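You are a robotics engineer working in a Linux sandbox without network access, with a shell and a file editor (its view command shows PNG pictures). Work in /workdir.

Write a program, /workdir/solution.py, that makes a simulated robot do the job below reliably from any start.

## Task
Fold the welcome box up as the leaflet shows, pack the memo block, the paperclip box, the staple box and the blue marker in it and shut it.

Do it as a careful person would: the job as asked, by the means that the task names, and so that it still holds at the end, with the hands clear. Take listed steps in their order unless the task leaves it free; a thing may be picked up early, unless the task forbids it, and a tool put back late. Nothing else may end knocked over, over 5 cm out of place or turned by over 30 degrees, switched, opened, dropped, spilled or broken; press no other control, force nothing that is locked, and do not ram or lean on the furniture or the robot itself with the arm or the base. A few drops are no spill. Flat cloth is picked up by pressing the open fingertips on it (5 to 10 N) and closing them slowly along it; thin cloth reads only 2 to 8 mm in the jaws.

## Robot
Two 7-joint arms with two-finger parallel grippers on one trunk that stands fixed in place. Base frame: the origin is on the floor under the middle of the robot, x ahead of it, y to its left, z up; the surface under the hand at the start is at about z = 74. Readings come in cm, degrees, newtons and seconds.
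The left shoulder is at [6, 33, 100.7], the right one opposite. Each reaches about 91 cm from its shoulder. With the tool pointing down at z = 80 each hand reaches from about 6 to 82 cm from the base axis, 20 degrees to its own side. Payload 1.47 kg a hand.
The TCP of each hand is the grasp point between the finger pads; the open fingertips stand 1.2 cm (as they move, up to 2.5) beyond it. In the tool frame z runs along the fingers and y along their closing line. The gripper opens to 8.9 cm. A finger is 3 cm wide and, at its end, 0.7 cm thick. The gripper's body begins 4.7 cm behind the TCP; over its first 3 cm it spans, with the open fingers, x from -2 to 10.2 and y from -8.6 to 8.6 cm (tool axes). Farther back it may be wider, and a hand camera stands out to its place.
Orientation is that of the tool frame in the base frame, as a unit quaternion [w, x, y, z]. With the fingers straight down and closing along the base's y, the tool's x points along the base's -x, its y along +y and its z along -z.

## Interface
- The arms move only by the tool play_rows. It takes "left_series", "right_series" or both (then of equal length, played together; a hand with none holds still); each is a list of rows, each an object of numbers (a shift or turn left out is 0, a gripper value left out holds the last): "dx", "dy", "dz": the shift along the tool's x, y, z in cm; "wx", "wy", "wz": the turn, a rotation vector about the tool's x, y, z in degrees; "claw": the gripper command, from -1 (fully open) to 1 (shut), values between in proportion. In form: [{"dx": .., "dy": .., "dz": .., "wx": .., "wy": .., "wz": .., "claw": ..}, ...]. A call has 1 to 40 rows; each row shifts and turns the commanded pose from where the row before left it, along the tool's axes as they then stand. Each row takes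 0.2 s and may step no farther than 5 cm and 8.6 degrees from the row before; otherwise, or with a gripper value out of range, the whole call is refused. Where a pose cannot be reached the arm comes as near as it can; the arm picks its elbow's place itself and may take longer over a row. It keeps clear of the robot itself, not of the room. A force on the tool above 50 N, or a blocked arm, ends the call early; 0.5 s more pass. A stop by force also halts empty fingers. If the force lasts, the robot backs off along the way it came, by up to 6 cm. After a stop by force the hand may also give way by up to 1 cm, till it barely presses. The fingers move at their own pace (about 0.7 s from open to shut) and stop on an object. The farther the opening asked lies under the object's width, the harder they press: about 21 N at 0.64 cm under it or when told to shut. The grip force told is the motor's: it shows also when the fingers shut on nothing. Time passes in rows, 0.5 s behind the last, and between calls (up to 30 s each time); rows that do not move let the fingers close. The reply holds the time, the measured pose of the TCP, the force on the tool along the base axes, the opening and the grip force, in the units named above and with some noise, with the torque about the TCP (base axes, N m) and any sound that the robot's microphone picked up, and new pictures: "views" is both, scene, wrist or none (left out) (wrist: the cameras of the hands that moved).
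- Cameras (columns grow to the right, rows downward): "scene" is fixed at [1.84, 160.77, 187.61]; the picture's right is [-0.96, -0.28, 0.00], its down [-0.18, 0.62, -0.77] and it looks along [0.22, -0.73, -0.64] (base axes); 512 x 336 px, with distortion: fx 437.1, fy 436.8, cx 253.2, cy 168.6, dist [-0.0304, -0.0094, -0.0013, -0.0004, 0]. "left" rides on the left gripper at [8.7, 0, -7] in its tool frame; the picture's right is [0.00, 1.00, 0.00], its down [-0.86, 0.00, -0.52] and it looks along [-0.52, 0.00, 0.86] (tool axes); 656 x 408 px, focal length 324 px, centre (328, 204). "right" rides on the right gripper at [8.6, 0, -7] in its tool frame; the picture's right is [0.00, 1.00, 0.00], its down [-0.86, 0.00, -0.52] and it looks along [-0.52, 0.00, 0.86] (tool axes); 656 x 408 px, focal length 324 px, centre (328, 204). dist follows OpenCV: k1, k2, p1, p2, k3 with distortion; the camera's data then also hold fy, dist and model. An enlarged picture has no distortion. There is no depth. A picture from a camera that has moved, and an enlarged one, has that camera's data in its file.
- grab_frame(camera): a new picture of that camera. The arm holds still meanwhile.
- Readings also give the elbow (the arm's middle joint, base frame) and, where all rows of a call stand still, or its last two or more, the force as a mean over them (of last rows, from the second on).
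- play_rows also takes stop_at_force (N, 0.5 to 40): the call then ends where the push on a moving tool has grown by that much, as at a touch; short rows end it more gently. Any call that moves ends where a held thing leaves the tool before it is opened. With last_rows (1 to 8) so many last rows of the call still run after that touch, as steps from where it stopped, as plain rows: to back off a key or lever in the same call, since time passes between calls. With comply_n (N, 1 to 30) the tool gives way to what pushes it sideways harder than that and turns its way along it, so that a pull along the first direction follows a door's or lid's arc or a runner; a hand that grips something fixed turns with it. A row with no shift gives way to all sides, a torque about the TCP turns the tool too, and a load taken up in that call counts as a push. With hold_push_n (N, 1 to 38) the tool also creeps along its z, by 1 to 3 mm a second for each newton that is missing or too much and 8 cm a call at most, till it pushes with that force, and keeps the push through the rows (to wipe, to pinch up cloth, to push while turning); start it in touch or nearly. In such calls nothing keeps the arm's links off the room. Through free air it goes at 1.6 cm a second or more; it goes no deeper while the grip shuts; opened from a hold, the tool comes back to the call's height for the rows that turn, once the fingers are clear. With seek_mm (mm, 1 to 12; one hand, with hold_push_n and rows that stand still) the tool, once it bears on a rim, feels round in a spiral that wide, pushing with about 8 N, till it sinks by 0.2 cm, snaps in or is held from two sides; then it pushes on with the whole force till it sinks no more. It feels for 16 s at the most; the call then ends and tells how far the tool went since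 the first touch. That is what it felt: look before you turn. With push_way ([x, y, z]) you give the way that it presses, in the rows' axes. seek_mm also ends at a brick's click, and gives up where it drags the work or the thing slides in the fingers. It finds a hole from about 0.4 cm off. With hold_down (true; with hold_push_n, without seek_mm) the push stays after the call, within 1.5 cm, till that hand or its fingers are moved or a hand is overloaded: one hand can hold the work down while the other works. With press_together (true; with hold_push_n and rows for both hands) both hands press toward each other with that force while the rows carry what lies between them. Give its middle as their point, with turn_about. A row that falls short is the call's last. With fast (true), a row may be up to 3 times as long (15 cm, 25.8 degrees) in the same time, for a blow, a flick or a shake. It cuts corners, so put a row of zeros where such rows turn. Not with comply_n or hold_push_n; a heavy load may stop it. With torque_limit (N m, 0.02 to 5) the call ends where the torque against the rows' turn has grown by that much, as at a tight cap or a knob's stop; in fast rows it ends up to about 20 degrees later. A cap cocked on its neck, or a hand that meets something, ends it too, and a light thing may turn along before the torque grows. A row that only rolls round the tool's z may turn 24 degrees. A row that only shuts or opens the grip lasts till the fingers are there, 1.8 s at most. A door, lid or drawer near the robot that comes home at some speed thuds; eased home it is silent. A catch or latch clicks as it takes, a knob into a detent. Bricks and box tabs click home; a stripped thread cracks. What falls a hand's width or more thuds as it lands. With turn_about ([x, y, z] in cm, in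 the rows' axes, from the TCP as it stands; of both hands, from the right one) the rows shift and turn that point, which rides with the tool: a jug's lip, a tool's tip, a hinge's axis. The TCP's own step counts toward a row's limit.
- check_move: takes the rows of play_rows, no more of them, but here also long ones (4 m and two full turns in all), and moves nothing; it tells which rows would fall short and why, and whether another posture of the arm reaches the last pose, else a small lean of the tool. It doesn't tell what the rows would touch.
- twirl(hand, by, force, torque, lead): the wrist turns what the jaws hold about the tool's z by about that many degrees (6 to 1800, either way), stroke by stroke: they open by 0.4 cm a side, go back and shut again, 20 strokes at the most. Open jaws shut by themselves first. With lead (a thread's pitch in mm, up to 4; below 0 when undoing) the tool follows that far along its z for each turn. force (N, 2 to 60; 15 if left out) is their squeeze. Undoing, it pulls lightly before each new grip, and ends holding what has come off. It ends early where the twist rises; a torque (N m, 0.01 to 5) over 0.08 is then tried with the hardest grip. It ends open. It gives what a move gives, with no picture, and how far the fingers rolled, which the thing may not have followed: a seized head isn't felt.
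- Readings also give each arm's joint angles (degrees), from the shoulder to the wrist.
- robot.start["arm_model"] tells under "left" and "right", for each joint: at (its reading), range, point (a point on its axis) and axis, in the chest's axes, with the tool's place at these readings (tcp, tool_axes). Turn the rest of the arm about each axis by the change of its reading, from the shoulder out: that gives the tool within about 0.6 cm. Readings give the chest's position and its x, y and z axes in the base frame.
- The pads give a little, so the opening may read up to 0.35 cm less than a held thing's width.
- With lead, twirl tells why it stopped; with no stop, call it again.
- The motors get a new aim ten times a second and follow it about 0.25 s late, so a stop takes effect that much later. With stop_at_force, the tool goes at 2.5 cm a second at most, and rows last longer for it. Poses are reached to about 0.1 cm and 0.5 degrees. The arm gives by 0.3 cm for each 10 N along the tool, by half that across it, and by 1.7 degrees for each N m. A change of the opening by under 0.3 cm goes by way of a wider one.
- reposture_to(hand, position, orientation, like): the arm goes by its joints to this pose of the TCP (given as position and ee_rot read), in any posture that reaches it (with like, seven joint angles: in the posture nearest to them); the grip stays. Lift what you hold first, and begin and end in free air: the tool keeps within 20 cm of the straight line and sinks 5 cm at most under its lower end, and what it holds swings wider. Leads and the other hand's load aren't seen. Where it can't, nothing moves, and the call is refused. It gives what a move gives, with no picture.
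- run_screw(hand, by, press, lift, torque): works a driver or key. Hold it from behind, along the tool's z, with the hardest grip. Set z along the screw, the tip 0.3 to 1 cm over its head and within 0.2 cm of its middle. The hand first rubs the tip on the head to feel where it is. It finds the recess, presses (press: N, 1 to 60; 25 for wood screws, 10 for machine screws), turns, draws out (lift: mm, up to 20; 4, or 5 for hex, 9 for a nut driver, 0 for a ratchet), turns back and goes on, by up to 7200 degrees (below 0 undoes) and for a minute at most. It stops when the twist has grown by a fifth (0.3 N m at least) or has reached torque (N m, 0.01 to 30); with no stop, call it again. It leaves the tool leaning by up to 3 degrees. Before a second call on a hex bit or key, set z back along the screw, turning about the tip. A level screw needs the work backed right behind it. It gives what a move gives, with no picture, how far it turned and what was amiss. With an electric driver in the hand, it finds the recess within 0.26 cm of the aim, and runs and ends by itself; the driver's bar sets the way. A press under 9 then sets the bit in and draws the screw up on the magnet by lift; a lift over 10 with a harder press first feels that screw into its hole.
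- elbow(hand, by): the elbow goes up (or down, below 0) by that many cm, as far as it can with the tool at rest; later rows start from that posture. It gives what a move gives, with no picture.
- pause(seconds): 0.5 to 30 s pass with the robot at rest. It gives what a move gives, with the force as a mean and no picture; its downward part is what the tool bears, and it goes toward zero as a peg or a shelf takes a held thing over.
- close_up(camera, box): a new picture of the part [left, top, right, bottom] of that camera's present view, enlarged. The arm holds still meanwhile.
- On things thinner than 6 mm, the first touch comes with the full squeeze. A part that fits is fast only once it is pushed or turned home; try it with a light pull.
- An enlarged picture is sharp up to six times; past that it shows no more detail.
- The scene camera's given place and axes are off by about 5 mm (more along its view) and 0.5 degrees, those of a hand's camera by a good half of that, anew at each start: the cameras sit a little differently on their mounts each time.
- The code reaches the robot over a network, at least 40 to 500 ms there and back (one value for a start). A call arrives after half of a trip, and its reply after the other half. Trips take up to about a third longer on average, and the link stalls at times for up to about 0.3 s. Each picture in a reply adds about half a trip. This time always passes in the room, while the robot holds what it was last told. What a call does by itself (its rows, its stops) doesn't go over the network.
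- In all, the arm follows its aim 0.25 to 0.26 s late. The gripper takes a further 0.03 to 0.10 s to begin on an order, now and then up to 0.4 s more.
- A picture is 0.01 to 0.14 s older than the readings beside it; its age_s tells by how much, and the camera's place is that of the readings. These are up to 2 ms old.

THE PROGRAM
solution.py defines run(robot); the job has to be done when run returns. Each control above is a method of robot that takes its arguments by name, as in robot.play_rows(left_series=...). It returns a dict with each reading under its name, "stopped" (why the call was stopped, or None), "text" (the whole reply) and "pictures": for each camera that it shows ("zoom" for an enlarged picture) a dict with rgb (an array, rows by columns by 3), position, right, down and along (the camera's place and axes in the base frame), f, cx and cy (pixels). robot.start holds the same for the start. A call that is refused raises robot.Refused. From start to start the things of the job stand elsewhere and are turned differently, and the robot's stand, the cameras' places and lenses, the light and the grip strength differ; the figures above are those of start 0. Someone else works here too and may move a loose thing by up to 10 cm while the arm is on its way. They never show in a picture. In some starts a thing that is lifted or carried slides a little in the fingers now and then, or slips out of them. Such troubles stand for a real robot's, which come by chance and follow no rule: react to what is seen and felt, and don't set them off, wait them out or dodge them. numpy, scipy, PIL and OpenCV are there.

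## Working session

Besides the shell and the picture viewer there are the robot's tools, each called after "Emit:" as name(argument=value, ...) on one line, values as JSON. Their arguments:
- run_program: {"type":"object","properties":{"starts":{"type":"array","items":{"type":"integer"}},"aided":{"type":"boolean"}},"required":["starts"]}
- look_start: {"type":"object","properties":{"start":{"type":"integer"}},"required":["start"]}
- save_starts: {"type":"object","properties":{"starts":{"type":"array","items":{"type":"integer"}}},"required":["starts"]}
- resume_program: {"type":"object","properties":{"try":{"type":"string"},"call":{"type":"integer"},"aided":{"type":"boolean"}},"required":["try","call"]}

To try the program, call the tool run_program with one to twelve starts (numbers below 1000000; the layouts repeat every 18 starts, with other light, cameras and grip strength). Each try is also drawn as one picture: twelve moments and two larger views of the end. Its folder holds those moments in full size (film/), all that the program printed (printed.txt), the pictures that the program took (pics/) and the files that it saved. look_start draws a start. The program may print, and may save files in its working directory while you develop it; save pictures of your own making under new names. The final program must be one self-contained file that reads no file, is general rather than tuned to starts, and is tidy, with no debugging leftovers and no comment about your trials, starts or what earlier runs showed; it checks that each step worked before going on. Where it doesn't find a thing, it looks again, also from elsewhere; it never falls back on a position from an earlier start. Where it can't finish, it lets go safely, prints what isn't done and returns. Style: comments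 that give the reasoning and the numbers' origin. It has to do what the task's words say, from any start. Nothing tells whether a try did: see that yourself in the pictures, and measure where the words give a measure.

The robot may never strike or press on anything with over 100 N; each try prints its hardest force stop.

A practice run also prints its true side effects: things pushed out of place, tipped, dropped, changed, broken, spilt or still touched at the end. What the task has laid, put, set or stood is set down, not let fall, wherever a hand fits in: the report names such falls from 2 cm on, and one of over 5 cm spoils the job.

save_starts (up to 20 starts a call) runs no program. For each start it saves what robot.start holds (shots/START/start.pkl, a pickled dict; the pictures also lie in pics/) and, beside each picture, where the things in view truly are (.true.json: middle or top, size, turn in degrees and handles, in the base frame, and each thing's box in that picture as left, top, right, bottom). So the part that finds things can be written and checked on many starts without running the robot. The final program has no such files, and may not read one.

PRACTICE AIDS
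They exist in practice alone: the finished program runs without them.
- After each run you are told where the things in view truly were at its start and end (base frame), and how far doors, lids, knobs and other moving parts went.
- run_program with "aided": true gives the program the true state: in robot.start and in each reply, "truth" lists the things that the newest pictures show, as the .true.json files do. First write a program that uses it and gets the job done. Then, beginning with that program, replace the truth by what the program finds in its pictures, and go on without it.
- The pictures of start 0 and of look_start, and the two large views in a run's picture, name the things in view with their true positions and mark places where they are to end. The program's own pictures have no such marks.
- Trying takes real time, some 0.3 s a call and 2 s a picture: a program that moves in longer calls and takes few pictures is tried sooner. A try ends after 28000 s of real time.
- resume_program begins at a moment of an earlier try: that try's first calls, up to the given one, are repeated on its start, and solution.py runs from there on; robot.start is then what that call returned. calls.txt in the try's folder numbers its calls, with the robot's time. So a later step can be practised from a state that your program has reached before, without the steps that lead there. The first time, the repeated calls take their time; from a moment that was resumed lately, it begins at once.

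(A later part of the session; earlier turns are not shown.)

Emit:
run_program(starts=[18,35,27,25,31,24,21,28,29,34], aided=true)

```text
start 18: the program ran to its end; ended at 932 s after 505 calls; force stops 0; side effects: none; picture: runs/054_start18/film.png
truly, at the start (base frame, cm): welcome box middle [38.1, 29.9, 74.1], turned 23.0 degrees; memo block middle [45.4, -11.5, 75.3], turned -31.0 degrees; welcome box inside top [38.1, 30.0, 74.3], turned 23.0 degrees; paperclip box middle [39.4, -3.8, 75.4], turned -115.0 degrees; staple box middle [36.1, -10.7, 75.3], turned -122.0 degrees; blue marker middle [53.2, -15.4, 75.3], turned 153.0 degrees; blue plug middle [53.3, -32.8, 74.6], turned 0.0 degrees; black plug middle [57.2, -36.8, 74.6], turned 0.0 degrees; green plug middle [61.1, -34.6, 74.6], turned 0.0 degrees; yellow plug middle [49.4, -43.6, 74.6], turned 0.0 degrees; blue marker cap middle [51.0, -19.6, 75.3], turned 153.0 degrees; red plug middle [45.5, -41.8, 74.6], turned 0.0 degrees; welcome box front wall middle [42.7, 19.1, 74.1], turned to -0.0 degrees (shut 90.0, open 0.0); welcome box wall top middle [43.8, 16.4, 74.1], turned to -0.0 degrees (shut 90.0, open 0.0); stationery tray middle [44.9, -11.2, 74.7], turned -119.0 degrees; welcome box inner wall middle [45.0, 13.8, 74.1], turned to -0.0 degrees (shut 90.0, open 0.0)
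truly, at the end (base frame, cm): welcome box wall top middle [38.1, 18.0, 79.3], turned to 90.0 degrees (shut 90.0, open 0.0); welcome box lid flap middle [37.8, 18.8, 77.5], turned to 88.2 degrees (shut 90.0, open 0.0); welcome box front wall middle [38.2, 17.7, 76.7], turned to 89.4 degrees (shut 90.0, open 0.0); welcome box lid middle [34.2, 26.8, 79.4], turned to 91.4 degrees (shut 90.0, open 0.0); welcome box left lid wing middle [26.1, 22.7, 77.4], turned to 94.0 degrees (shut 90.0, open 0.0); welcome box left side middle [25.7, 22.2, 76.7], turned to 89.7 degrees (shut 90.0, open 0.0); stationery tray middle [44.9, -11.2, 74.7], turned -119.0 degrees; welcome box right side middle [43.3, 30.1, 76.7], turned to 89.6 degrees (shut 90.0, open 0.0); welcome box back wall middle [30.7, 34.6, 76.7], turned to 87.5 degrees (shut 90.0, open 0.0)
truly, parts that move: welcome box front wall turns from 90 (shut) to 0 (open) degrees: -0 at the start, -0 to 90.7 on the way, 89.4 at the end; welcome box wall top turns from 90 (shut) to 0 (open) degrees: -0 at the start, -0 to 98.2 on the way, 90 at the end; welcome box inner wall turns from 90 (shut) to 0 (open) degrees: -0 at the start, -0 to 109 on the way, 89.2 at the end; welcome box left front ear turns from 90 (shut) to 0 (open) degrees: -0 at the start, -27.9 to 160.2 on the way, 89.6 at the end; welcome box left side turns from 90 (shut) to 0 (open) degrees: 0 at the start, 0 to 146.5 on the way, 89.7 at the end; welcome box right front ear turns from 90 (shut) to 0 (open) degrees: -0 at the start, -38.6 to 160 on the way, 89.6 at the end; welcome box right side turns from 90 (shut) to 0 (open) degrees: 0 at the start, 0 to 149.3 on the way, 89.6 at the end; welcome box back wall turns from 90 (shut) to 0 (open) degrees: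 -0 at the start, -0.1 to 90.7 on the way, 87.5 at the end
done

start 35: the program ran to its end; ended at 929 s after 494 calls; force stops 0; side effects: none; picture: runs/054_start35/film.png
truly, at the start (base frame, cm): welcome box middle [48.1, 29.4, 74.1], turned -7.0 degrees; memo block middle [47.8, -12.1, 75.3], turned -172.0 degrees; welcome box inside top [48.1, 29.6, 74.3], turned -7.0 degrees; paperclip box middle [57.4, -14.3, 75.4], turned 104.0 degrees; staple box middle [55.5, -6.9, 75.3], turned 97.0 degrees; blue marker middle [39.3, -14.0, 75.3], turned 13.0 degrees; blue marker cap middle [38.3, -9.3, 75.3], turned 13.0 degrees; stationery tray middle [48.3, -12.0, 74.7], turned 100.0 degrees; welcome box front wall middle [46.7, 17.8, 74.1], turned to -0.0 degrees (shut 90.0, open 0.0); welcome box wall top middle [46.3, 14.9, 74.1], turned to -0.0 degrees (shut 90.0, open 0.0); welcome box inner wall middle [45.9, 12.1, 74.1], turned to -0.0 degrees (shut 90.0, open 0.0); welcome box left front ear middle [34.5, 19.3, 74.1], turned to -0.0 degrees (shut 90.0, open 0.0); welcome box left side middle [36.0, 31.0, 74.1], turned to 0.0 degrees (shut 90.0, open 0.0); welcome box right front ear middle [58.8, 16.2, 74.1], turned to -0.0 degrees (shut 90.0, open 0.0); blue plug middle [58.3, -32.8, 74.6], turned 0.0 degrees; welcome box right side middle [60.2, 27.9, 74.1], turned to 0.0 degrees (shut 90.0, open 0.0)
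truly, at the end (base frame, cm): welcome box middle [44.7, 19.8, 74.1], turned 2.0 degrees; welcome box wall top middle [45.0, 10.9, 79.3], turned to 90.2 degrees (shut 90.0, open 0.0); welcome box lid flap middle [45.0, 11.8, 77.4], turned to 87.8 degrees (shut 90.0, open 0.0); welcome box front wall middle [45.1, 10.6, 76.7], turned to 89.4 degrees (shut 90.0, open 0.0); welcome box lid middle [44.7, 20.5, 79.4], turned to 91.7 degrees (shut 90.0, open 0.0); welcome box back wall middle [44.4, 29.1, 76.7], turned to 87.5 degrees (shut 90.0, open 0.0); stationery tray middle [48.3, -12.0, 74.7], turned 100.0 degrees; welcome box left lid wing middle [35.7, 19.8, 77.4], turned to 95.0 degrees (shut 90.0, open 0.0); welcome box right side middle [54.4, 20.1, 76.7], turned to 89.8 degrees (shut 90.0, open 0.0); welcome box left side middle [35.1, 19.5, 76.7], turned to 89.8 degrees (shut 90.0, open 0.0); welcome box leaflet middle [73.9, 33.3, 87.3], turned -99.0 degrees
truly, parts that move: welcome box front wall turns from 90 (shut) to 0 (open) degrees: -0 at the start, -0 to 91.4 on the way, 89.4 at the end; welcome box wall top turns from 90 (shut) to 0 (open) degrees: -0 at the start, -0 to 96.1 on the way, 90.2 at the end; welcome box inner wall turns from 90 (shut) to 0 (open) degrees: -0 at the start, -0 to 109.3 on the way, 89 at the end; welcome box left front ear turns from 90 (shut) to 0 (open) degrees: -0 at the start, -35.3 to 159 on the way, 89.6 at the end; welcome box left side turns from 90 (shut) to 0 (open) degrees: 0 at the start, 0 to 148.4 on the way, 89.8 at the end; welcome box right front ear turns from 90 (shut) to 0 (open) degrees: -0 at the start, -59 to 160.1 on the way, 89.6 at the end; welcome box right side turns from 90 (shut) to 0 (open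) degrees: 0 at the start, 0 to 154.8 on the way, 89.8 at the end; welcome box back wall turns from 90 (shut) to 0 (open) degrees: -0 at the start, -0.3 to 90.7 on the way, 87.5 at the end
done

start 27: the program ran to its end; ended at 1388 s after 656 calls; force stops 0; side effects: none; picture: runs/054_start27/film.png
truly, at the start (base frame, cm): welcome box middle [39.0, 11.4, 74.1], turned 12.0 degrees; memo block middle [42.2, -28.1, 75.3], turned 38.0 degrees; welcome box inside top [39.0, 11.5, 74.3], turned 12.0 degrees; paperclip box middle [32.8, -30.9, 75.4], turned -46.0 degrees; staple box middle [38.1, -36.5, 75.3], turned -53.0 degrees; blue marker middle [48.6, -22.2, 75.3], turned -138.0 degrees; welcome box front wall middle [41.5, -0.1, 74.1], turned to -0.0 degrees (shut 90.0, open 0.0); welcome box wall top middle [42.1, -2.9, 74.1], turned to -0.0 degrees (shut 90.0, open 0.0); welcome box inner wall middle [42.7, -5.7, 74.1], turned to -0.0 degrees (shut 90.0, open 0.0); welcome box right front ear middle [53.4, 2.4, 74.1], turned to -0.0 degrees (shut 90.0, open 0.0); welcome box right side middle [51.0, 13.9, 74.1], turned to 0.0 degrees (shut 90.0, open 0.0); stationery tray middle [41.8, -28.4, 74.7], turned -50.0 degrees; welcome box leaflet middle [69.2, 15.3, 87.3], turned -86.0 degrees; welcome box left front ear middle [29.6, -2.7, 74.1], turned to -0.0 degrees (shut 90.0, open 0.0); blue marker cap middle [51.8, -25.8, 75.3], turned -138.0 degrees; welcome box left side middle [27.1, 8.8, 74.1], turned to 0.0 degrees (shut 90.0, open 0.0)
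truly, at the end (base frame, cm): welcome box middle [38.0, 13.3, 74.1], turned 9.0 degrees; memo block middle [38.2, 12.1, 75.2], turned -170.0 degrees; welcome box inside top [38.0, 13.4, 74.3], turned 9.0 degrees; paperclip box middle [33.2, 10.8, 75.3], turned 9.0 degrees; staple box middle [43.5, 12.9, 75.2], turned 8.0 degrees; blue marker middle [36.7, 19.4, 75.2], turned -81.0 degrees; welcome box lid flap middle [34.8, 33.3, 93.3], turned to 87.4 degrees (shut 90.0, open 0.0); welcome box right lid wing middle [44.4, 30.6, 86.1], turned to 93.9 degrees (shut 90.0, open 0.0); welcome box lid middle [35.2, 30.6, 84.8], turned to 20.7 degrees (shut 90.0, open 0.0); welcome box wall top middle [39.4, 4.5, 79.3], turned to 86.9 degrees (shut 90.0, open 0.0); welcome box front wall middle [39.4, 4.2, 76.7], turned to 89.4 degrees (shut 90.0, open 0.0); welcome box inner wall middle [39.3, 4.9, 76.8], turned to 92.3 degrees (shut 90.0, open 0.0); welcome box left lid wing middle [25.9, 27.6, 86.0], turned to 75.7 degrees (shut 90.0, open 0.0); welcome box left side middle [28.4, 11.7, 76.7], turned to 89.0 degrees (shut 90.0, open 0.0); welcome box right side middle [47.5, 14.8, 76.7], turned to 89.7 degrees (shut 90.0, open 0.0); welcome box right back ear middle [43.3, 22.9, 76.7], turned to 92.4 degrees (shut 90.0, open 0.0)
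truly, parts that move: welcome box front wall turns from 90 (shut) to 0 (open) degrees: -0 at the start, -0 to 90.6 on the way, 89.4 at the end; welcome box wall top turns from 90 (shut) to 0 (open) degrees: -0 at the start, -0 to 98.2 on the way, 86.9 at the end; welcome box inner wall turns from 90 (shut) to 0 (open) degrees: -0 at the start, -0 to 108.8 on the way, 92.3 at the end; welcome box right front ear turns from 90 (shut) to 0 (open) degrees: -0 at the start, -47.3 to 160 on the way, 89.6 at the end; welcome box right side turns from 90 (shut) to 0 (open) degrees: 0 at the start, 0 to 151.4 on the way, 89.7 at the end; welcome box left front ear turns from 90 (shut) to 0 (open) degrees: -0 at the start, -27.9 to 159.3 on the way, 89.6 at the end; welcome box left side turns from 90 (shut) to 0 (open) degrees: 0 at the start, 0 to 146.6 on the way, 89 at the end; welcome box right lid wing turns from 90 (shut) to 0 (open) degrees: 0 at the start, -0.2 to 158.2 on the way, 93.9 at the end
Trouble: the box isn't where it was.
Trouble: the box isn't where it was.
Trouble: the box isn't where it was.
Trouble: the lid has jammed.
Trouble: the flap has jammed.
Trouble: the flap has jammed.
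Not done: shut the box

start 25: the program ran to its end; ended at 1074 s after 519 calls; force stops 0; side effects: none; picture: runs/054_start25/film.png
truly, at the start (base frame, cm): welcome box middle [49.1, 7.3, 74.1], turned 17.0 degrees; memo block middle [44.2, -32.7, 75.3], turned -52.0 degrees; welcome box inside top [49.1, 7.5, 74.3], turned 17.0 degrees; paperclip box middle [41.3, -23.3, 75.4], turned -136.0 degrees; staple box middle [35.8, -28.6, 75.3], turned -143.0 degrees; blue marker middle [50.1, -39.1, 75.3], turned 132.0 degrees; blue marker cap middle [46.6, -42.3, 75.3], turned 133.0 degrees; welcome box front wall middle [52.5, -3.9, 74.1], turned to -0.0 degrees (shut 90.0, open 0.0); stationery tray middle [43.9, -32.3, 74.7], turned -140.0 degrees; welcome box wall top middle [53.3, -6.7, 74.1], turned to -0.0 degrees (shut 90.0, open 0.0); welcome box left side middle [37.4, 3.9, 74.1], turned to 0.0 degrees (shut 90.0, open 0.0); welcome box inner wall middle [54.1, -9.4, 74.1], turned to -0.0 degrees (shut 90.0, open 0.0); welcome box left front ear middle [40.8, -7.4, 74.1], turned to -0.0 degrees (shut 90.0, open 0.0); welcome box right side middle [60.8, 10.8, 74.1], turned to 0.0 degrees (shut 90.0, open 0.0); welcome box leaflet middle [75.2, 7.1, 87.3], turned -81.0 degrees; welcome box right front ear middle [64.2, -0.4, 74.1], turned to -0.0 degrees (shut 90.0, open 0.0)
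truly, at the end (base frame, cm): welcome box wall top middle [47.4, 11.2, 79.3], turned to 83.9 degrees (shut 90.0, open 0.0); welcome box lid flap middle [47.3, 12.0, 77.4], turned to 88.1 degrees (shut 90.0, open 0.0); welcome box front wall middle [47.5, 10.9, 76.7], turned to 89.5 degrees (shut 90.0, open 0.0); welcome box inner wall middle [47.4, 11.6, 76.8], turned to 95.3 degrees (shut 90.0, open 0.0); welcome box lid middle [46.0, 20.7, 79.4], turned to 91.5 degrees (shut 90.0, open 0.0); welcome box back wall middle [44.7, 29.1, 76.7], turned to 87.6 degrees (shut 90.0, open 0.0); welcome box left lid wing middle [37.2, 19.0, 77.4], turned to 95.4 degrees (shut 90.0, open 0.0); welcome box left side middle [36.5, 18.5, 76.7], turned to 89.5 degrees (shut 90.0, open 0.0); welcome box leaflet middle [75.3, 7.1, 87.3], turned -81.0 degrees; welcome box right side middle [55.7, 21.4, 76.7], turned to 89.2 degrees (shut 90.0, open 0.0)
truly, parts that move: welcome box front wall turns from 90 (shut) to 0 (open) degrees: -0 at the start, -0 to 90.7 on the way, 89.5 at the end; welcome box wall top turns from 90 (shut) to 0 (open) degrees: -0 at the start, -0 to 98.2 on the way, 83.9 at the end; welcome box left side turns from 90 (shut) to 0 (open) degrees: 0 at the start, 0 to 146.8 on the way, 89.5 at the end; welcome box inner wall turns from 90 (shut) to 0 (open) degrees: -0 at the start, -0 to 99.8 on the way, 95.3 at the end; welcome box left front ear turns from 90 (shut) to 0 (open) degrees: -0 at the start, -28.1 to 162.6 on the way, 89.6 at the end; welcome box right side turns from 90 (shut) to 0 (open) degrees: 0 at the start, 0 to 146.8 on the way, 89.2 at the end; welcome box right front ear turns from 90 (shut) to 0 (open) degrees: -0 at the start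, -27.9 to 160.2 on the way, 89.6 at the end; welcome box back wall turns from 90 (shut) to 0 (open) degrees: -0 at the start, -0.1 to 90.9 on the way, 87.6 at the end
Trouble: the hand doesn't stand firmly on the box.
done

start 31: the program ran to its end; ended at 973 s after 546 calls; force stops 0; side effects: none; picture: runs/054_start31/film.png
truly, at the start (base frame, cm): welcome box middle [41.1, -0.6, 74.1], turned 12.0 degrees; memo block middle [54.7, -32.7, 75.3], turned -180.0 degrees; welcome box inside top [41.0, -0.4, 74.3], turned 12.0 degrees; paperclip box middle [63.8, -36.2, 75.4], turned 96.0 degrees; staple box middle [63.0, -28.6, 75.3], turned 89.0 degrees; blue marker middle [45.9, -33.5, 75.3], turned 5.0 degrees; blue marker cap middle [45.6, -28.7, 75.3], turned 5.0 degrees; blue plug middle [53.3, -52.8, 74.6], turned 0.0 degrees; red plug middle [45.5, -61.8, 74.6], turned 0.0 degrees; stationery tray middle [55.2, -32.7, 74.7], turned 92.0 degrees; black plug middle [57.2, -56.8, 74.6], turned 0.0 degrees; yellow plug middle [49.4, -63.6, 74.6], turned 0.0 degrees; green plug middle [61.1, -54.6, 74.6], turned 0.0 degrees; welcome box right side middle [53.0, 2.0, 74.1], turned to 0.0 degrees (shut 90.0, open 0.0); welcome box leaflet middle [69.0, 6.6, 87.3], turned -77.0 degrees; welcome box front wall middle [43.6, -12.0, 74.1], turned to -0.0 degrees (shut 90.0, open 0.0)
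truly, at the end (base frame, cm): welcome box wall top middle [37.5, 12.4, 79.3], turned to 89.8 degrees (shut 90.0, open 0.0); welcome box lid flap middle [37.4, 13.2, 77.3], turned to 87.6 degrees (shut 90.0, open 0.0); welcome box front wall middle [37.6, 12.1, 76.7], turned to 89.4 degrees (shut 90.0, open 0.0); welcome box inner wall middle [37.4, 12.8, 76.7], turned to 89.4 degrees (shut 90.0, open 0.0); welcome box lid middle [35.8, 21.8, 79.3], turned to 92.1 degrees (shut 90.0, open 0.0); welcome box right side middle [45.4, 22.9, 76.7], turned to 90.5 degrees (shut 90.0, open 0.0); welcome box left side middle [26.4, 19.4, 76.7], turned to 89.8 degrees (shut 90.0, open 0.0); welcome box leaflet middle [69.0, 6.6, 87.3], turned -77.0 degrees; welcome box back wall middle [34.2, 30.3, 76.7], turned to 87.5 degrees (shut 90.0, open 0.0)
truly, parts that move: welcome box right side turns from 90 (shut) to 0 (open) degrees: 0 at the start, 0 to 151.7 on the way, 90.5 at the end; welcome box front wall turns from 90 (shut) to 0 (open) degrees: -0 at the start, -0 to 90.6 on the way, 89.4 at the end; welcome box right front ear turns from 90 (shut) to 0 (open) degrees: -0 at the start, -48 to 161.5 on the way, 89.6 at the end; welcome box back wall turns from 90 (shut) to 0 (open) degrees: -0 at the start, -0.1 to 90.8 on the way, 87.5 at the end; welcome box wall top turns from 90 (shut) to 0 (open) degrees: -0 at the start, -0 to 97.5 on the way, 89.8 at the end; welcome box right back ear turns from 90 (shut) to 0 (open) degrees: 0 at the start, -48 to 159.8 on the way, 89.7 at the end; welcome box inner wall turns from 90 (shut) to 0 (open) degrees: -0 at the start, -0 to 109.6 on the way, 89.4 at the end; welcome box left side turns from 90 (shut) to 0 (open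) degrees: 0 at the start, 0 to 146.8 on the way, 89.8 at the end
Trouble: the blue marker isn't where it was.
done

start 24: the program ran to its end; ended at 968 s after 487 calls; force stops 0; side effects: none; picture: runs/054_start24/film.png
truly, at the start (base frame, cm): welcome box middle [45.5, 6.1, 74.1], turned 15.0 degrees; memo block middle [51.8, -34.4, 75.3], turned -83.0 degrees; welcome box inside top [45.5, 6.2, 74.3], turned 15.0 degrees; paperclip box middle [54.1, -24.9, 75.4], turned -167.0 degrees; staple box middle [46.7, -26.6, 75.3], turned -174.0 degrees; blue marker middle [53.6, -43.0, 75.3], turned 102.0 degrees; welcome box front wall middle [48.6, -5.3, 74.1], turned to -0.0 degrees (shut 90.0, open 0.0); blue marker cap middle [48.9, -43.9, 75.3], turned 102.0 degrees; welcome box right side middle [57.3, 9.2, 74.1], turned to 0.0 degrees (shut 90.0, open 0.0); welcome box left side middle [33.7, 2.9, 74.1], turned to 0.0 degrees (shut 90.0, open 0.0); welcome box wall top middle [49.3, -8.0, 74.1], turned to -0.0 degrees (shut 90.0, open 0.0); welcome box back wall middle [42.5, 17.4, 74.1], turned to -0.0 degrees (shut 90.0, open 0.0); welcome box inner wall middle [50.0, -10.8, 74.1], turned to -0.0 degrees (shut 90.0, open 0.0); welcome box right front ear middle [60.4, -2.1, 74.1], turned to -0.0 degrees (shut 90.0, open 0.0); welcome box left front ear middle [36.8, -8.4, 74.1], turned to -0.0 degrees (shut 90.0, open 0.0); welcome box right back ear middle [54.3, 20.5, 74.1], turned to 0.0 degrees (shut 90.0, open 0.0)
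truly, at the end (base frame, cm): welcome box middle [40.4, 23.2, 74.1], turned 11.0 degrees; welcome box wall top middle [42.1, 14.5, 79.3], turned to 89.6 degrees (shut 90.0, open 0.0); welcome box lid flap middle [42.0, 15.3, 77.5], turned to 88.3 degrees (shut 90.0, open 0.0); welcome box front wall middle [42.2, 14.2, 76.7], turned to 89.4 degrees (shut 90.0, open 0.0); welcome box lid middle [40.3, 23.9, 79.4], turned to 91.3 degrees (shut 90.0, open 0.0); welcome box back wall middle [38.6, 32.3, 76.7], turned to 87.6 degrees (shut 90.0, open 0.0); welcome box left lid wing middle [31.5, 21.8, 77.4], turned to 95.4 degrees (shut 90.0, open 0.0); welcome box left side middle [30.9, 21.4, 76.7], turned to 89.6 degrees (shut 90.0, open 0.0); welcome box right side middle [49.9, 25.1, 76.7], turned to 90.3 degrees (shut 90.0, open 0.0); welcome box leaflet middle [74.7, -1.5, 87.3], turned -87.0 degrees
truly, parts that move: welcome box front wall turns from 90 (shut) to 0 (open) degrees: -0 at the start, -0 to 90.7 on the way, 89.4 at the end; welcome box right side turns from 90 (shut) to 0 (open) degrees: 0 at the start, 0 to 153.3 on the way, 90.3 at the end; welcome box left side turns from 90 (shut) to 0 (open) degrees: 0 at the start, 0 to 146 on the way, 89.6 at the end; welcome box wall top turns from 90 (shut) to 0 (open) degrees: -0 at the start, -0 to 96.8 on the way, 89.6 at the end; welcome box back wall turns from 90 (shut) to 0 (open) degrees: -0 at the start, -0 to 90.9 on the way, 87.6 at the end; welcome box inner wall turns from 90 (shut) to 0 (open) degrees: -0 at the start, -0 to 109.8 on the way, 89.6 at the end; welcome box right front ear turns from 90 (shut) to 0 (open) degrees: -0 at the start, -53.8 to 160.1 on the way, 89.6 at the end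; welcome box left front ear turns from 90 (shut) to 0 (open) degrees: -0 at the start, -27.6 to 161.6 on the way, 89.6 at the end
done

start 21: the program ran to its end; ended at 904 s after 493 calls; force stops 0; side effects: none; picture: runs/054_start21/film.png
truly, at the start (base frame, cm): welcome box middle [40.0, 8.8, 74.1], turned 13.0 degrees; memo block middle [46.4, -31.4, 75.3], turned -114.0 degrees; welcome box inside top [40.0, 8.9, 74.3], turned 13.0 degrees; paperclip box middle [53.3, -24.5, 75.4], turned 162.0 degrees; staple box middle [46.1, -22.1, 75.3], turned 155.0 degrees; blue marker middle [43.5, -39.7, 75.3], turned 71.0 degrees; blue marker cap middle [39.0, -38.1, 75.3], turned 71.0 degrees; blue plug middle [53.3, -52.8, 74.6], turned 0.0 degrees; stationery tray middle [46.6, -31.0, 74.7], turned 158.0 degrees; black plug middle [57.2, -56.8, 74.6], turned 0.0 degrees; red plug middle [45.5, -61.8, 74.6], turned 0.0 degrees; green plug middle [61.1, -54.6, 74.6], turned 0.0 degrees; yellow plug middle [49.4, -63.6, 74.6], turned 0.0 degrees; welcome box front wall middle [42.7, -2.7, 74.1], turned to -0.0 degrees (shut 90.0, open 0.0); welcome box left side middle [28.1, 6.0, 74.1], turned to 0.0 degrees (shut 90.0, open 0.0); welcome box wall top middle [43.3, -5.5, 74.1], turned to -0.0 degrees (shut 90.0, open 0.0)
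truly, at the end (base frame, cm): welcome box wall top middle [38.1, 15.5, 79.3], turned to 89.5 degrees (shut 90.0, open 0.0); welcome box lid flap middle [37.9, 16.3, 77.4], turned to 87.9 degrees (shut 90.0, open 0.0); welcome box front wall middle [38.1, 15.2, 76.7], turned to 89.4 degrees (shut 90.0, open 0.0); welcome box inner wall middle [38.0, 15.9, 76.7], turned to 89.7 degrees (shut 90.0, open 0.0); welcome box lid middle [36.1, 24.8, 79.4], turned to 91.6 degrees (shut 90.0, open 0.0); welcome box left lid wing middle [27.2, 22.6, 77.4], turned to 91.9 degrees (shut 90.0, open 0.0); welcome box right side middle [45.7, 26.1, 76.7], turned to 89.7 degrees (shut 90.0, open 0.0); welcome box left side middle [26.8, 22.2, 76.7], turned to 89.5 degrees (shut 90.0, open 0.0); welcome box leaflet middle [67.3, 15.6, 87.3], turned -89.0 degrees; welcome box back wall middle [34.3, 33.2, 76.7], turned to 87.5 degrees (shut 90.0, open 0.0)
truly, parts that move: welcome box front wall turns from 90 (shut) to 0 (open) degrees: -0 at the start, -0 to 90.6 on the way, 89.4 at the end; welcome box left side turns from 90 (shut) to 0 (open) degrees: 0 at the start, 0 to 145.1 on the way, 89.5 at the end; welcome box wall top turns from 90 (shut) to 0 (open) degrees: -0 at the start, -0 to 98.2 on the way, 89.5 at the end; welcome box left front ear turns from 90 (shut) to 0 (open) degrees: -0 at the start, -25.5 to 160 on the way, 89.6 at the end; welcome box inner wall turns from 90 (shut) to 0 (open) degrees: -0 at the start, -0 to 108.9 on the way, 89.7 at the end; welcome box right side turns from 90 (shut) to 0 (open) degrees: 0 at the start, 0 to 149.9 on the way, 89.7 at the end; welcome box back wall turns from 90 (shut) to 0 (open) degrees: -0 at the start, -0.2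 to 90.8 on the way, 87.5 at the end; welcome box right front ear turns from 90 (shut) to 0 (open) degrees: -0 at the start, -41.2 to 161.5 on the way, 89.6 at the end
done

start 28: the program ran to its end; ended at 1127 s after 544 calls; force stops 0; side effects: none; picture: runs/054_start28/film.png
truly, at the start (base frame, cm): welcome box middle [40.9, 15.9, 74.1], turned -6.0 degrees; memo block middle [54.2, -22.8, 75.3], turned 159.0 degrees; welcome box inside top [40.9, 16.1, 74.3], turned -6.0 degrees; paperclip box middle [61.4, -29.3, 75.4], turned 75.0 degrees; staple box middle [63.5, -22.0, 75.3], turned 68.0 degrees; blue marker middle [45.8, -20.3, 75.3], turned -17.0 degrees; welcome box right side middle [53.0, 14.7, 74.1], turned to 0.0 degrees (shut 90.0, open 0.0); welcome box front wall middle [39.7, 4.2, 74.1], turned to -0.0 degrees (shut 90.0, open 0.0); welcome box leaflet middle [67.3, 18.1, 87.3], turned -96.0 degrees; welcome box right front ear middle [51.9, 3.0, 74.1], turned to -0.0 degrees (shut 90.0, open 0.0); welcome box wall top middle [39.4, 1.4, 74.1], turned to -0.0 degrees (shut 90.0, open 0.0); welcome box back wall middle [42.0, 27.6, 74.1], turned to -0.0 degrees (shut 90.0, open 0.0); welcome box left side middle [28.7, 17.1, 74.1], turned to 0.0 degrees (shut 90.0, open 0.0); welcome box right back ear middle [54.2, 26.3, 74.1], turned to 0.0 degrees (shut 90.0, open 0.0); welcome box inner wall middle [39.2, -1.4, 74.1], turned to -0.0 degrees (shut 90.0, open 0.0); welcome box left front ear middle [27.6, 5.4, 74.1], turned to -0.0 degrees (shut 90.0, open 0.0)
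truly, at the end (base frame, cm): welcome box wall top middle [38.7, 9.0, 79.2], turned to 91.5 degrees (shut 90.0, open 0.0); welcome box lid flap middle [38.7, 9.8, 77.3], turned to 87.7 degrees (shut 90.0, open 0.0); welcome box front wall middle [38.8, 8.6, 76.7], turned to 89.4 degrees (shut 90.0, open 0.0); welcome box inner wall middle [38.7, 9.3, 76.7], turned to 87.7 degrees (shut 90.0, open 0.0); welcome box lid middle [38.1, 18.5, 79.3], turned to 91.9 degrees (shut 90.0, open 0.0); welcome box left lid wing middle [29.1, 17.6, 77.3], turned to 92.6 degrees (shut 90.0, open 0.0); welcome box back wall middle [37.6, 27.0, 76.7], turned to 87.5 degrees (shut 90.0, open 0.0); welcome box right side middle [47.8, 18.4, 76.7], turned to 89.9 degrees (shut 90.0, open 0.0); welcome box left side middle [28.5, 17.2, 76.7], turned to 89.7 degrees (shut 90.0, open 0.0); welcome box leaflet middle [67.6, 18.1, 87.3], turned -96.0 degrees; stationery tray middle [54.7, -22.9, 74.7], turned 71.0 degrees
truly, parts that move: welcome box right side turns from 90 (shut) to 0 (open) degrees: 0 at the start, 0 to 151.3 on the way, 89.9 at the end; welcome box front wall turns from 90 (shut) to 0 (open) degrees: -0 at the start, -0 to 90.6 on the way, 89.4 at the end; welcome box right front ear turns from 90 (shut) to 0 (open) degrees: -0 at the start, -46.4 to 159.9 on the way, 89.6 at the end; welcome box wall top turns from 90 (shut) to 0 (open) degrees: -0 at the start, -0 to 97.3 on the way, 91.5 at the end; welcome box back wall turns from 90 (shut) to 0 (open) degrees: -0 at the start, -0.1 to 90.8 on the way, 87.5 at the end; welcome box left side turns from 90 (shut) to 0 (open) degrees: 0 at the start, 0 to 146.8 on the way, 89.7 at the end; welcome box right back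 ear turns from 90 (shut) to 0 (open) degrees: 0 at the start, -46.3 to 160.3 on the way, 89.5 at the end; welcome box inner wall turns from 90 (shut) to 0 (open) degrees: -0 at the start, -0 to 108.9 on the way, 87.7 at the end
Trouble: the fingers missed the paperclip box.
done

start 29: the program ran to its end; ended at 1007 s after 497 calls; force stops 0; side effects: none; picture: runs/054_start29/film.png
truly, at the start (base frame, cm): welcome box middle [40.8, 19.8, 74.1], turned -17.0 degrees; memo block middle [34.6, -21.6, 75.3], turned 70.0 degrees; welcome box inside top [40.8, 19.9, 74.3], turned -17.0 degrees; paperclip box middle [28.2, -29.0, 75.4], turned -14.0 degrees; staple box middle [35.6, -30.9, 75.3], turned -21.0 degrees; blue marker middle [36.9, -13.2, 75.3], turned -106.0 degrees; welcome box right front ear middle [48.9, 4.9, 74.1], turned to -0.0 degrees (shut 90.0, open 0.0); welcome box front wall middle [37.3, 8.6, 74.1], turned to -0.0 degrees (shut 90.0, open 0.0); welcome box right side middle [52.4, 16.1, 74.1], turned to 0.0 degrees (shut 90.0, open 0.0); welcome box wall top middle [36.4, 5.8, 74.1], turned to -0.0 degrees (shut 90.0, open 0.0); welcome box leaflet middle [68.8, 9.1, 87.3], turned -103.0 degrees; welcome box inner wall middle [35.6, 3.1, 74.1], turned to -0.0 degrees (shut 90.0, open 0.0); stationery tray middle [34.5, -22.1, 74.7], turned -18.0 degrees; blue marker cap middle [41.5, -14.5, 75.3], turned -105.0 degrees; welcome box left front ear middle [25.6, 12.2, 74.1], turned to -0.0 degrees (shut 90.0, open 0.0); welcome box right back ear middle [55.9, 27.3, 74.1], turned to 0.0 degrees (shut 90.0, open 0.0)
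truly, at the end (base frame, cm): welcome box wall top middle [44.8, 14.6, 79.2], turned to 91.5 degrees (shut 90.0, open 0.0); welcome box lid flap middle [44.5, 15.3, 77.3], turned to 87.6 degrees (shut 90.0, open 0.0); welcome box front wall middle [45.0, 14.3, 76.7], turned to 89.4 degrees (shut 90.0, open 0.0); welcome box inner wall middle [44.7, 14.9, 76.7], turned to 87.7 degrees (shut 90.0, open 0.0); welcome box leaflet middle [68.8, 9.1, 87.3], turned -103.0 degrees; welcome box lid middle [41.0, 23.3, 79.3], turned to 92.0 degrees (shut 90.0, open 0.0); welcome box left lid wing middle [32.8, 19.3, 77.3], turned to 93.5 degrees (shut 90.0, open 0.0); welcome box left side middle [32.4, 18.8, 76.7], turned to 89.9 degrees (shut 90.0, open 0.0); welcome box back wall middle [37.5, 31.1, 76.7], turned to 87.5 degrees (shut 90.0, open 0.0); welcome box right side middle [50.1, 26.6, 76.7], turned to 90.0 degrees (shut 90.0, open 0.0); stationery tray middle [34.5, -22.1, 74.7], turned -18.0 degrees
truly, parts that move: welcome box right front ear turns from 90 (shut) to 0 (open) degrees: -0 at the start, -47.8 to 160.5 on the way, 89.6 at the end; welcome box front wall turns from 90 (shut) to 0 (open) degrees: -0 at the start, -0 to 90.7 on the way, 89.4 at the end; welcome box right side turns from 90 (shut) to 0 (open) degrees: 0 at the start, 0 to 151.6 on the way, 90 at the end; welcome box wall top turns from 90 (shut) to 0 (open) degrees: -0 at the start, -0 to 97.7 on the way, 91.5 at the end; welcome box inner wall turns from 90 (shut) to 0 (open) degrees: -0 at the start, -0 to 109 on the way, 87.7 at the end; welcome box left front ear turns from 90 (shut) to 0 (open) degrees: -0 at the start, -39.6 to 160.9 on the way, 89.6 at the end; welcome box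 right back ear turns from 90 (shut) to 0 (open) degrees: 0 at the start, -47.7 to 160 on the way, 89.5 at the end; welcome box lid turns from 90 (shut) to 0 (open) degrees: 0 at the start, -2.3 to 92 on the way, 92 at the end
done

start 34: the program ran to its end; ended at 953 s after 522 calls; force stops 0; side effects: none; picture: runs/054_start34/film.png
truly, at the start (base frame, cm): welcome box middle [51.0, 27.9, 74.1], turned 1.0 degrees; memo block middle [44.6, -19.8, 75.3], turned -98.0 degrees; welcome box inside top [51.0, 28.0, 74.3], turned 1.0 degrees; paperclip box middle [49.4, -11.2, 75.4], turned 178.0 degrees; staple box middle [41.7, -10.9, 75.3], turned 171.0 degrees; blue marker middle [44.1, -28.5, 75.3], turned 86.0 degrees; stationery tray middle [44.7, -19.3, 74.7], turned 174.0 degrees; blue marker cap middle [39.3, -28.2, 75.3], turned 87.0 degrees; welcome box left front ear middle [39.0, 16.0, 74.1], turned to -0.0 degrees (shut 90.0, open 0.0); welcome box left side middle [38.8, 27.7, 74.1], turned to 0.0 degrees (shut 90.0, open 0.0); welcome box front wall middle [51.2, 16.1, 74.1], turned to -0.0 degrees (shut 90.0, open 0.0); welcome box wall top middle [51.2, 13.3, 74.1], turned to -0.0 degrees (shut 90.0, open 0.0); welcome box inner wall middle [51.2, 10.4, 74.1], turned to -0.0 degrees (shut 90.0, open 0.0); welcome box left back ear middle [38.6, 39.4, 74.1], turned to 0.0 degrees (shut 90.0, open 0.0); welcome box right front ear middle [63.4, 16.3, 74.1], turned to -0.0 degrees (shut 90.0, open 0.0); welcome box back wall middle [50.8, 39.6, 74.1], turned to -0.0 degrees (shut 90.0, open 0.0)
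truly, at the end (base frame, cm): welcome box wall top middle [48.9, 9.0, 79.2], turned to 91.6 degrees (shut 90.0, open 0.0); welcome box lid flap middle [48.8, 9.8, 77.2], turned to 87.4 degrees (shut 90.0, open 0.0); welcome box front wall middle [49.0, 8.7, 76.7], turned to 89.4 degrees (shut 90.0, open 0.0); welcome box inner wall middle [48.9, 9.4, 76.7], turned to 87.6 degrees (shut 90.0, open 0.0); welcome box lid middle [47.5, 18.5, 79.3], turned to 92.3 degrees (shut 90.0, open 0.0); welcome box back wall middle [46.3, 26.9, 76.7], turned to 87.5 degrees (shut 90.0, open 0.0); welcome box left lid wing middle [38.6, 16.8, 77.3], turned to 93.1 degrees (shut 90.0, open 0.0); stationery tray middle [44.7, -19.3, 74.7], turned 174.0 degrees; welcome box left side middle [38.1, 16.4, 76.7], turned to 89.7 degrees (shut 90.0, open 0.0); welcome box right side middle [57.2, 19.1, 76.7], turned to 90.0 degrees (shut 90.0, open 0.0); welcome box leaflet middle [75.7, 22.3, 87.3], turned -90.0 degrees
truly, parts that move: welcome box left front ear turns from 90 (shut) to 0 (open) degrees: -0 at the start, -27.9 to 160.3 on the way, 89.6 at the end; welcome box left side turns from 90 (shut) to 0 (open) degrees: 0 at the start, 0 to 146.8 on the way, 89.7 at the end; welcome box front wall turns from 90 (shut) to 0 (open) degrees: -0 at the start, -0 to 90.7 on the way, 89.4 at the end; welcome box wall top turns from 90 (shut) to 0 (open) degrees: -0 at the start, -0 to 98 on the way, 91.6 at the end; welcome box inner wall turns from 90 (shut) to 0 (open) degrees: -0 at the start, -0 to 110.2 on the way, 87.6 at the end; welcome box left back ear turns from 90 (shut) to 0 (open) degrees: 0 at the start, -27.9 to 160.3 on the way, 89.4 at the end; welcome box right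 front ear turns from 90 (shut) to 0 (open) degrees: -0 at the start, -50.3 to 161.2 on the way, 89.6 at the end; welcome box back wall turns from 90 (shut) to 0 (open) degrees: -0 at the start, -0.1 to 90.7 on the way, 87.5 at the end
done
```

```bash
cd /workdir; for d in runs/054_*; do echo "== $d"; grep -E 'TROUBLE|REJECTED|GAVE|DONE|   check|short|   !|refused' $d/out.txt | sed -E 's/ +/ /g' | cut -c1-230; done
```

```text
== runs/054_start18
DONE 505 1638
== runs/054_start21
DONE 493 1683
== runs/054_start24
DONE 487 1714
== runs/054_start25
TROUBLE 357 the hand doesn't stand firmly on the box | ['fold_flap', 'steady', 'hold', 'require']
DONE 519 1833
== runs/054_start27
503 shut 200:0.41/468:0.74 err[0.4 2.2] -1.0 lid=94(18) flap=88(76) nwing=140(82) REJECTED
TROUBLE 503 the box isn't where it was | ['shut', 'see', 'require']
507 survey 305:0.33/680:0.90 err[-0.09 0.13] -0.8 lid=78(18) flap=87(76) nwing=140(82) REJECTED
517 shut 274:0.28/529:0.90 err[ 0.1 -0.03] -1.2 BW=96(44) lid=83(18) flap=88(76) nwing=140(82) REJECTED
TROUBLE 517 the box isn't where it was | ['shut', 'see', 'require']
529 go<hop<steady 596:0.80/200:0.37/427:0.84 err[ 0.04 -0.01] -0.3 BW=53(44) lid=115(18) flap=87(76) nwing=140(82) REJECTED
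TROUBLE 529 the box isn't where it was | ['shut', 'push_lid', 'steady', 'hop', 'go', 'see', 'require']
TROUBLE 562 the lid has jammed | ['shut', 'push_lid', 'require']
TROUBLE 604 the flap has jammed | ['shut', 'tuck', 'require']
TROUBLE 648 the flap has jammed | ['shut', 'tuck', 'require']
GAVE UP
== runs/054_start28
TROUBLE 406 the fingers missed the paperclip box | ['pack', 'require']
DONE 544 1859
== runs/054_start29
DONE 497 1713
== runs/054_start31
TROUBLE 480 the blue marker isn't where it was | ['pack', 'hover_over', 'require']
DONE 546 1703
== runs/054_start34
DONE 522 1636
== runs/054_start35
DONE 494 1653
```

```bash
cd /workdir && sed -n '/fold the far wing/,$p' runs/054_start27/out.txt | sed -E 's/ +/ /g' | cut -c1-200
```

```text
== 279 fold the far wing [988s]
287 go<fold_wing 654:0.92/481:0.89 err[ 0.15 -0.01] 0.4
302 check<fold_wing 711:0.93 err[ 0.16 -0.14] 0.3
== 302 fold the near wing [1110s]
 place [1.5 0. ] -5 home [-1.02 9.44] -4
308 hop<bring<steady 730:0.94/480:0.94 err[-0.08 -0.08] -0.5
317 hop<steady<fold_wing 797:0.93/329:0.95 err[-0.02 -0.1 ] 0.6
327 go<fold_wing 756:0.91/471:0.88 err[-0.03 -0.1 ] 0.5
342 check<fold_wing 816:0.73 err[ 0.14 -0. ] 0.0 BW=34(38)
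== 342 fold the flap [1251s]
 place [-1.5 0. ] 0 home [-1.75 9.79] -5
348 hop<bring<steady 786:0.87/473:0.84 err[ 0.01 -0.15] 0.3
357 hop<steady<fold_flap 818:0.91/684:0.85 err[ 0. -0.07] 0.1
367 go<fold_flap 862:0.89/651:0.84 err[ 0.07 -0.13] 0.4
377 check<fold_flap 855:0.90 err[ 0.09 -0.13] 0.5 flap=76(75)
== 377 set the box for packing [1375s]
382 ready_to_pack 870:0.91/735:0.87 err[ 0.07 -0.05] 0.4 nwing=140(83)
== 382 pack the memo block [1386s]
 385 memo block [0.93 0.99] [ 0.31 -49.25] -59 False err [-0.07 -0.04] z 75.3
 390 memo block [0.95 1. ] [ 0.27 -49.19] -60 False err [-0.12 0.01] z 75.3
 399 memo block [0.97 0.99] [-0.04 -1.46] 89 True err [-0.07 0.21] z 75.2
== 399 pack the paperclip box [1442s]
 403 paperclip box [0.65 0.94] [ -9.56 -50.74] 37 False err [-0.27 0.01] z 75.4
 408 paperclip box [0.63 0.98] [ -9.31 -50.77] 38 False err [-0.02 0.01] z 75.4
 417 paperclip box [0.66 0.99] [-5.15 -2. ] -89 True err [0.03 0.11] z 75.3
== 417 pack the staple box [1506s]
 421 staple box [0.62 0.96] [ -4.97 -56.93] 32 False err [-0.22 0.06] z 75.3
 426 staple box [0.63 0.99] [ -4.72 -56.97] 31 False err [0.03 0.06] z 75.3
 435 staple box [0.69 0.97] [ 5.23 -1.69] 90 True err [-0.02 0.06] z 75.2
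== 435 pack the blue marker [1564s]
 439 blue marker [0.97 0.93] [ 7.74 -44.52] -56 False err [ 0.28 -0.29] z 75.3
 444 blue marker [0.94 0.93] [ 7.69 -44.46] -56 False err [ 0.23 -0.24] z 75.3
 453 blue marker [0.87 0.93] [-0.02 5.3 ] 0 True err [0.38 0.11] z 75.2
== 453 check the memo block [1627s]
 454 memo block [0.93 0.98] [ 0.06 -1.47] 89 True err [0.03 0.21] z 75.2
== 454 check the paperclip box [1631s]
 455 paperclip box [0.61 0.96] [-5.05 -2.02] 87 True err [0.13 0.11] z 75.3
== 455 check the staple box [1634s]
 456 staple box [0.62 0.99] [ 5.33 -1.65] 87 True err [0.08 0.11] z 75.2
== 456 check the blue marker [1638s]
 457 blue marker [0.89 0.92] [-0.06 5.35] 0 True err [0.33 0.16] z 75.2
== 457 shut the box [1643s]
465 go<hop<steady 368:0.95/878:0.90/680:0.85 err[0. 0.] 0.3 nwing=141(83)
475 go<push_lid<shut 873:0.90/328:0.85 err[ 0.13 -0.12] 0.5
503 shut 200:0.41/468:0.74 err[0.4 2.2] -1.0 lid=94(18) flap=88(76) nwing=140(82) REJECTED
TROUBLE 503 the box isn't where it was | ['shut', 'see', 'require']
507 survey 305:0.33/680:0.90 err[-0.09 0.13] -0.8 lid=78(18) flap=87(76) nwing=140(82) REJECTED
511 survey 695:0.93/504:0.96 err[ 0.25 -0.15] -0.7 BW=94(44) lid=86(18) flap=88(76) nwing=140(82)
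517 shut 274:0.28/529:0.90 err[ 0.1 -0.03] -1.2 BW=96(44) lid=83(18) flap=88(76) nwing=140(82) REJECTED
TROUBLE 517 the box isn't where it was | ['shut', 'see', 'require']
521 survey 525:0.90/841:0.89 err[ 0.05 -0.07] -0.5 BW=45(44) lid=17(18) flap=88(76) nwing=140(82)
529 go<hop<steady 596:0.80/200:0.37/427:0.84 err[ 0.04 -0.01] -0.3 BW=53(44) lid=115(18) flap=87(76) nwing=140(82) REJECTED
TROUBLE 529 the box isn't where it was | ['shut', 'push_lid', 'steady', 'hop', 'go', 'see', 'require']
537 survey 550:0.90/875:0.89 err[ 0.07 -0.06] -0.5 BW=46(44) lid=15(18) flap=87(76) nwing=140(82)
545 go<hop<steady 799:0.86/355:0.85/546:0.86 err[ 0.04 -0.02] -0.7 BW=56(44) lid=3(18) flap=87(76) nwing=140(82)
555 go<push_lid<shut 422:0.72/229:0.86 err[-0.34 -0.33] -0.9 flap=85(76)
TROUBLE 562 the lid has jammed | ['shut', 'push_lid', 'require']
574 survey 545:0.73/890:0.89 err[-0.01 -0.05] 0.1 BW=60(41) lid=7(17) flap=85(76) nwing=140(81)
582 go<hop<steady 897:0.87/328:0.92/589:0.87 err[-0.07 -0.06] -0.6 BW=55(41) lid=-1(17) flap=85(76) nwing=140(81)
592 go<push_lid<shut 216:0.90/227:0.84 err[-0.34 -0.36] -1.1 flap=84(76)
TROUBLE 604 the flap has jammed | ['shut', 'tuck', 'require']
616 survey 432:0.84/936:0.89 err[ 0.08 -0.06] -0.0 lid=11(20) nwing=140(76)
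623 go<hop<steady 955:0.87/436:0.81/615:0.88 err[ 0.04 -0.1 ] 0.1 lid=11(20) nwing=140(76) fwing=100(94)
634 go<push_lid<shut 554:0.87/180:0.91 err[ 0.05 -0.09] -0.1
TROUBLE 648 the flap has jammed | ['shut', 'tuck', 'require']
GAVE UP
```

```bash
cd /workdir && cat lg.py | head -30; python3 lg.py 54s27 327-342 | cut -c1-210; echo; python3 lg.py 54s21 $(grep -A6 'fold the near wing' runs/054_start21/out.txt | grep 'go<fold_wing' | cut -d' ' -f1)-$(grep 'fold the flap' runs/054_start21/out.txt | cut -d' ' -f2) | cut -c1-210
```

```text
import sys,glob,pickle,numpy as np
r,_,st=sys.argv[1].partition('s')
run=sorted(glob.glob(f'/workdir/runs/{int(r):03d}_start{st or "*"}'))[0]
log=pickle.load(open(run+'/log.pkl','rb'))
for a in sys.argv[2:]:
  lo,_,hi=a.rstrip('t').partition('-')
  for n in range(int(lo),int(hi or lo)+1):
    e=log[n-1]; r=e['r']
    kw={k:(v if 'series' not in k else len(v)) for k,v in e['kw'].items() if k not in('position','orientation','like','push_way')}
    print(e['n'],e['name'],kw,r.get('t'),'|',(r.get('stopped') or '')[:90])
    if e['name'] not in('check_move','grab_frame'):
      for s in('left','right'):
        if s+'_series' in kw or kw.get('hand')==s or a.endswith('t'): print('   ',s[0],r[s+'_position'],r[s+'_force'],r[s+'_ft_torque'],r[s+'_width'],*([r[s+'_joint angles']] if a.endswith('t') else []))
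327 grab_frame {'camera': 'left'} None | 
328 play_rows {'left_series': 5} 666.1 | 
    l [18.78, 44.42, 86.02] [0.4, 0.1, 1.0] [0.0, 0.0, -0.02] 7.5
329 play_rows {'left_series': 2} 668.0 | 
    l [18.74, 44.39, 86.08] [3.4, -0.5, -0.4] [-0.02, -0.02, 0.01] 0.28
330 play_rows {'left_series': 26} 674.1 | 
    l [26.21, 43.54, 89.0] [2.1, -1.6, -1.7] [-0.16, -0.15, -0.1] 0.32
331 pause {'seconds': 2} 677.0 | 
332 play_rows {'left_series': 12} 680.3 | 
    l [22.16, 42.51, 89.57] [-2.3, -1.2, -1.2] [-0.1, 0.08, 0.12] 0.32
333 play_rows {'left_series': 2} 682.0 | 
    l [22.23, 42.54, 89.61] [0.5, 0.2, 0.7] [-0.01, 0.0, -0.03] 2.5
334 play_rows {'left_series': 4} 683.7 | 
    l [20.94, 45.14, 93.75] [0.7, -0.7, 0.5] [-0.01, 0.03, 0.02] 2.5
335 play_rows {'left_series': 12} 687.0 | 
    l [19.16, 44.22, 85.56] [0.2, -0.2, 0.0] [-0.01, -0.02, 0.0] 4.48
336 play_rows {'left_series': 21} 692.7 | 
    l [23.49, 44.63, 86.39] [-1.6, -0.2, -0.1] [0.03, -0.01, -0.07] 1.32
337 pause {'seconds': 8} 701.6 | 
338 play_rows {'left_series': 11} 705.2 | 
    l [20.09, 44.03, 85.82] [0.1, -0.5, 0.3] [0.0, 0.02, -0.01] 5.06
339 play_rows {'left_series': 4} 707.0 | 
    l [15.56, 48.35, 89.23] [0.2, 0.6, -0.4] [-0.02, 0.01, 0.0] 5.06
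340 play_rows {'left_series': 9} 710.4 | 
    l [41.23, 51.97, 106.87] [1.5, 0.4, -0.5] [-0.02, -0.03, 0.01] 5.06
341 reposture_to {'hand': 'left'} 714.2 | 
    l [41.17, 51.97, 106.97] [0.5, 0.7, 0.5] [-0.01, -0.03, 0.05] 5.06
342 grab_frame {'camera': 'left'} None | 

326 grab_frame {'camera': 'left'} None | 
327 play_rows {'left_series': 5} 570.4 | 
    l [16.55, 46.03, 86.46] [0.0, -0.2, -0.5] [0.01, -0.01, 0.03] 7.52
328 play_rows {'left_series': 2} 572.1 | 
    l [16.55, 46.01, 86.49] [-1.0, 0.5, 0.4] [0.04, 0.0, 0.0] 0.33
329 play_rows {'left_series': 26} 577.9 | 
    l [24.02, 45.97, 88.9] [0.8, 2.5, 2.9] [-0.1, -0.21, -0.14] 0.33
330 pause {'seconds': 2} 580.5 | 
331 play_rows {'left_series': 12} 583.5 | 
    l [19.99, 44.39, 89.73] [-2.7, 1.5, 1.0] [0.02, 0.05, 0.13] 0.33
332 play_rows {'left_series': 2} 584.7 | 
    l [20.06, 44.39, 89.58] [0.6, -1.4, -0.2] [-0.02, 0.02, 0.03] 2.46
333 play_rows {'left_series': 4} 586.2 | 
    l [18.66, 47.05, 93.93] [0.8, -0.1, -0.6] [-0.03, 0.02, -0.02] 2.46
334 play_rows {'left_series': 12} 589.7 | 
    l [16.78, 45.78, 85.58] [0.7, 0.1, -0.4] [0.0, -0.02, 0.01] 4.4
335 play_rows {'left_series': 21} 594.5 | 
    l [21.15, 46.64, 86.27] [-5.9, 0.1, 0.8] [0.02, 0.01, -0.12] 1.2
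336 pause {'seconds': 8} 603.1 | 
337 play_rows {'left_series': 12} 606.6 | 
    l [17.9, 45.74, 85.82] [0.8, 0.3, 0.2] [0.0, 0.0, 0.02] 5.08
338 play_rows {'left_series': 4} 608.1 | 
    l [13.02, 49.61, 89.25] [-0.2, 0.7, -0.3] [-0.01, -0.03, -0.02] 5.08
339 play_rows {'left_series': 9} 611.2 | 
    l [38.5, 56.21, 106.94] [-0.1, 0.7, -0.3] [-0.01, 0.0, 0.03] 5.08
340 reposture_to {'hand': 'left'} 614.0 | 
    l [38.52, 56.13, 107.01] [-0.1, 0.5, 0.1] [0.01, -0.04, -0.04] 5.08
341 grab_frame {'camera': 'left'} None | 
```

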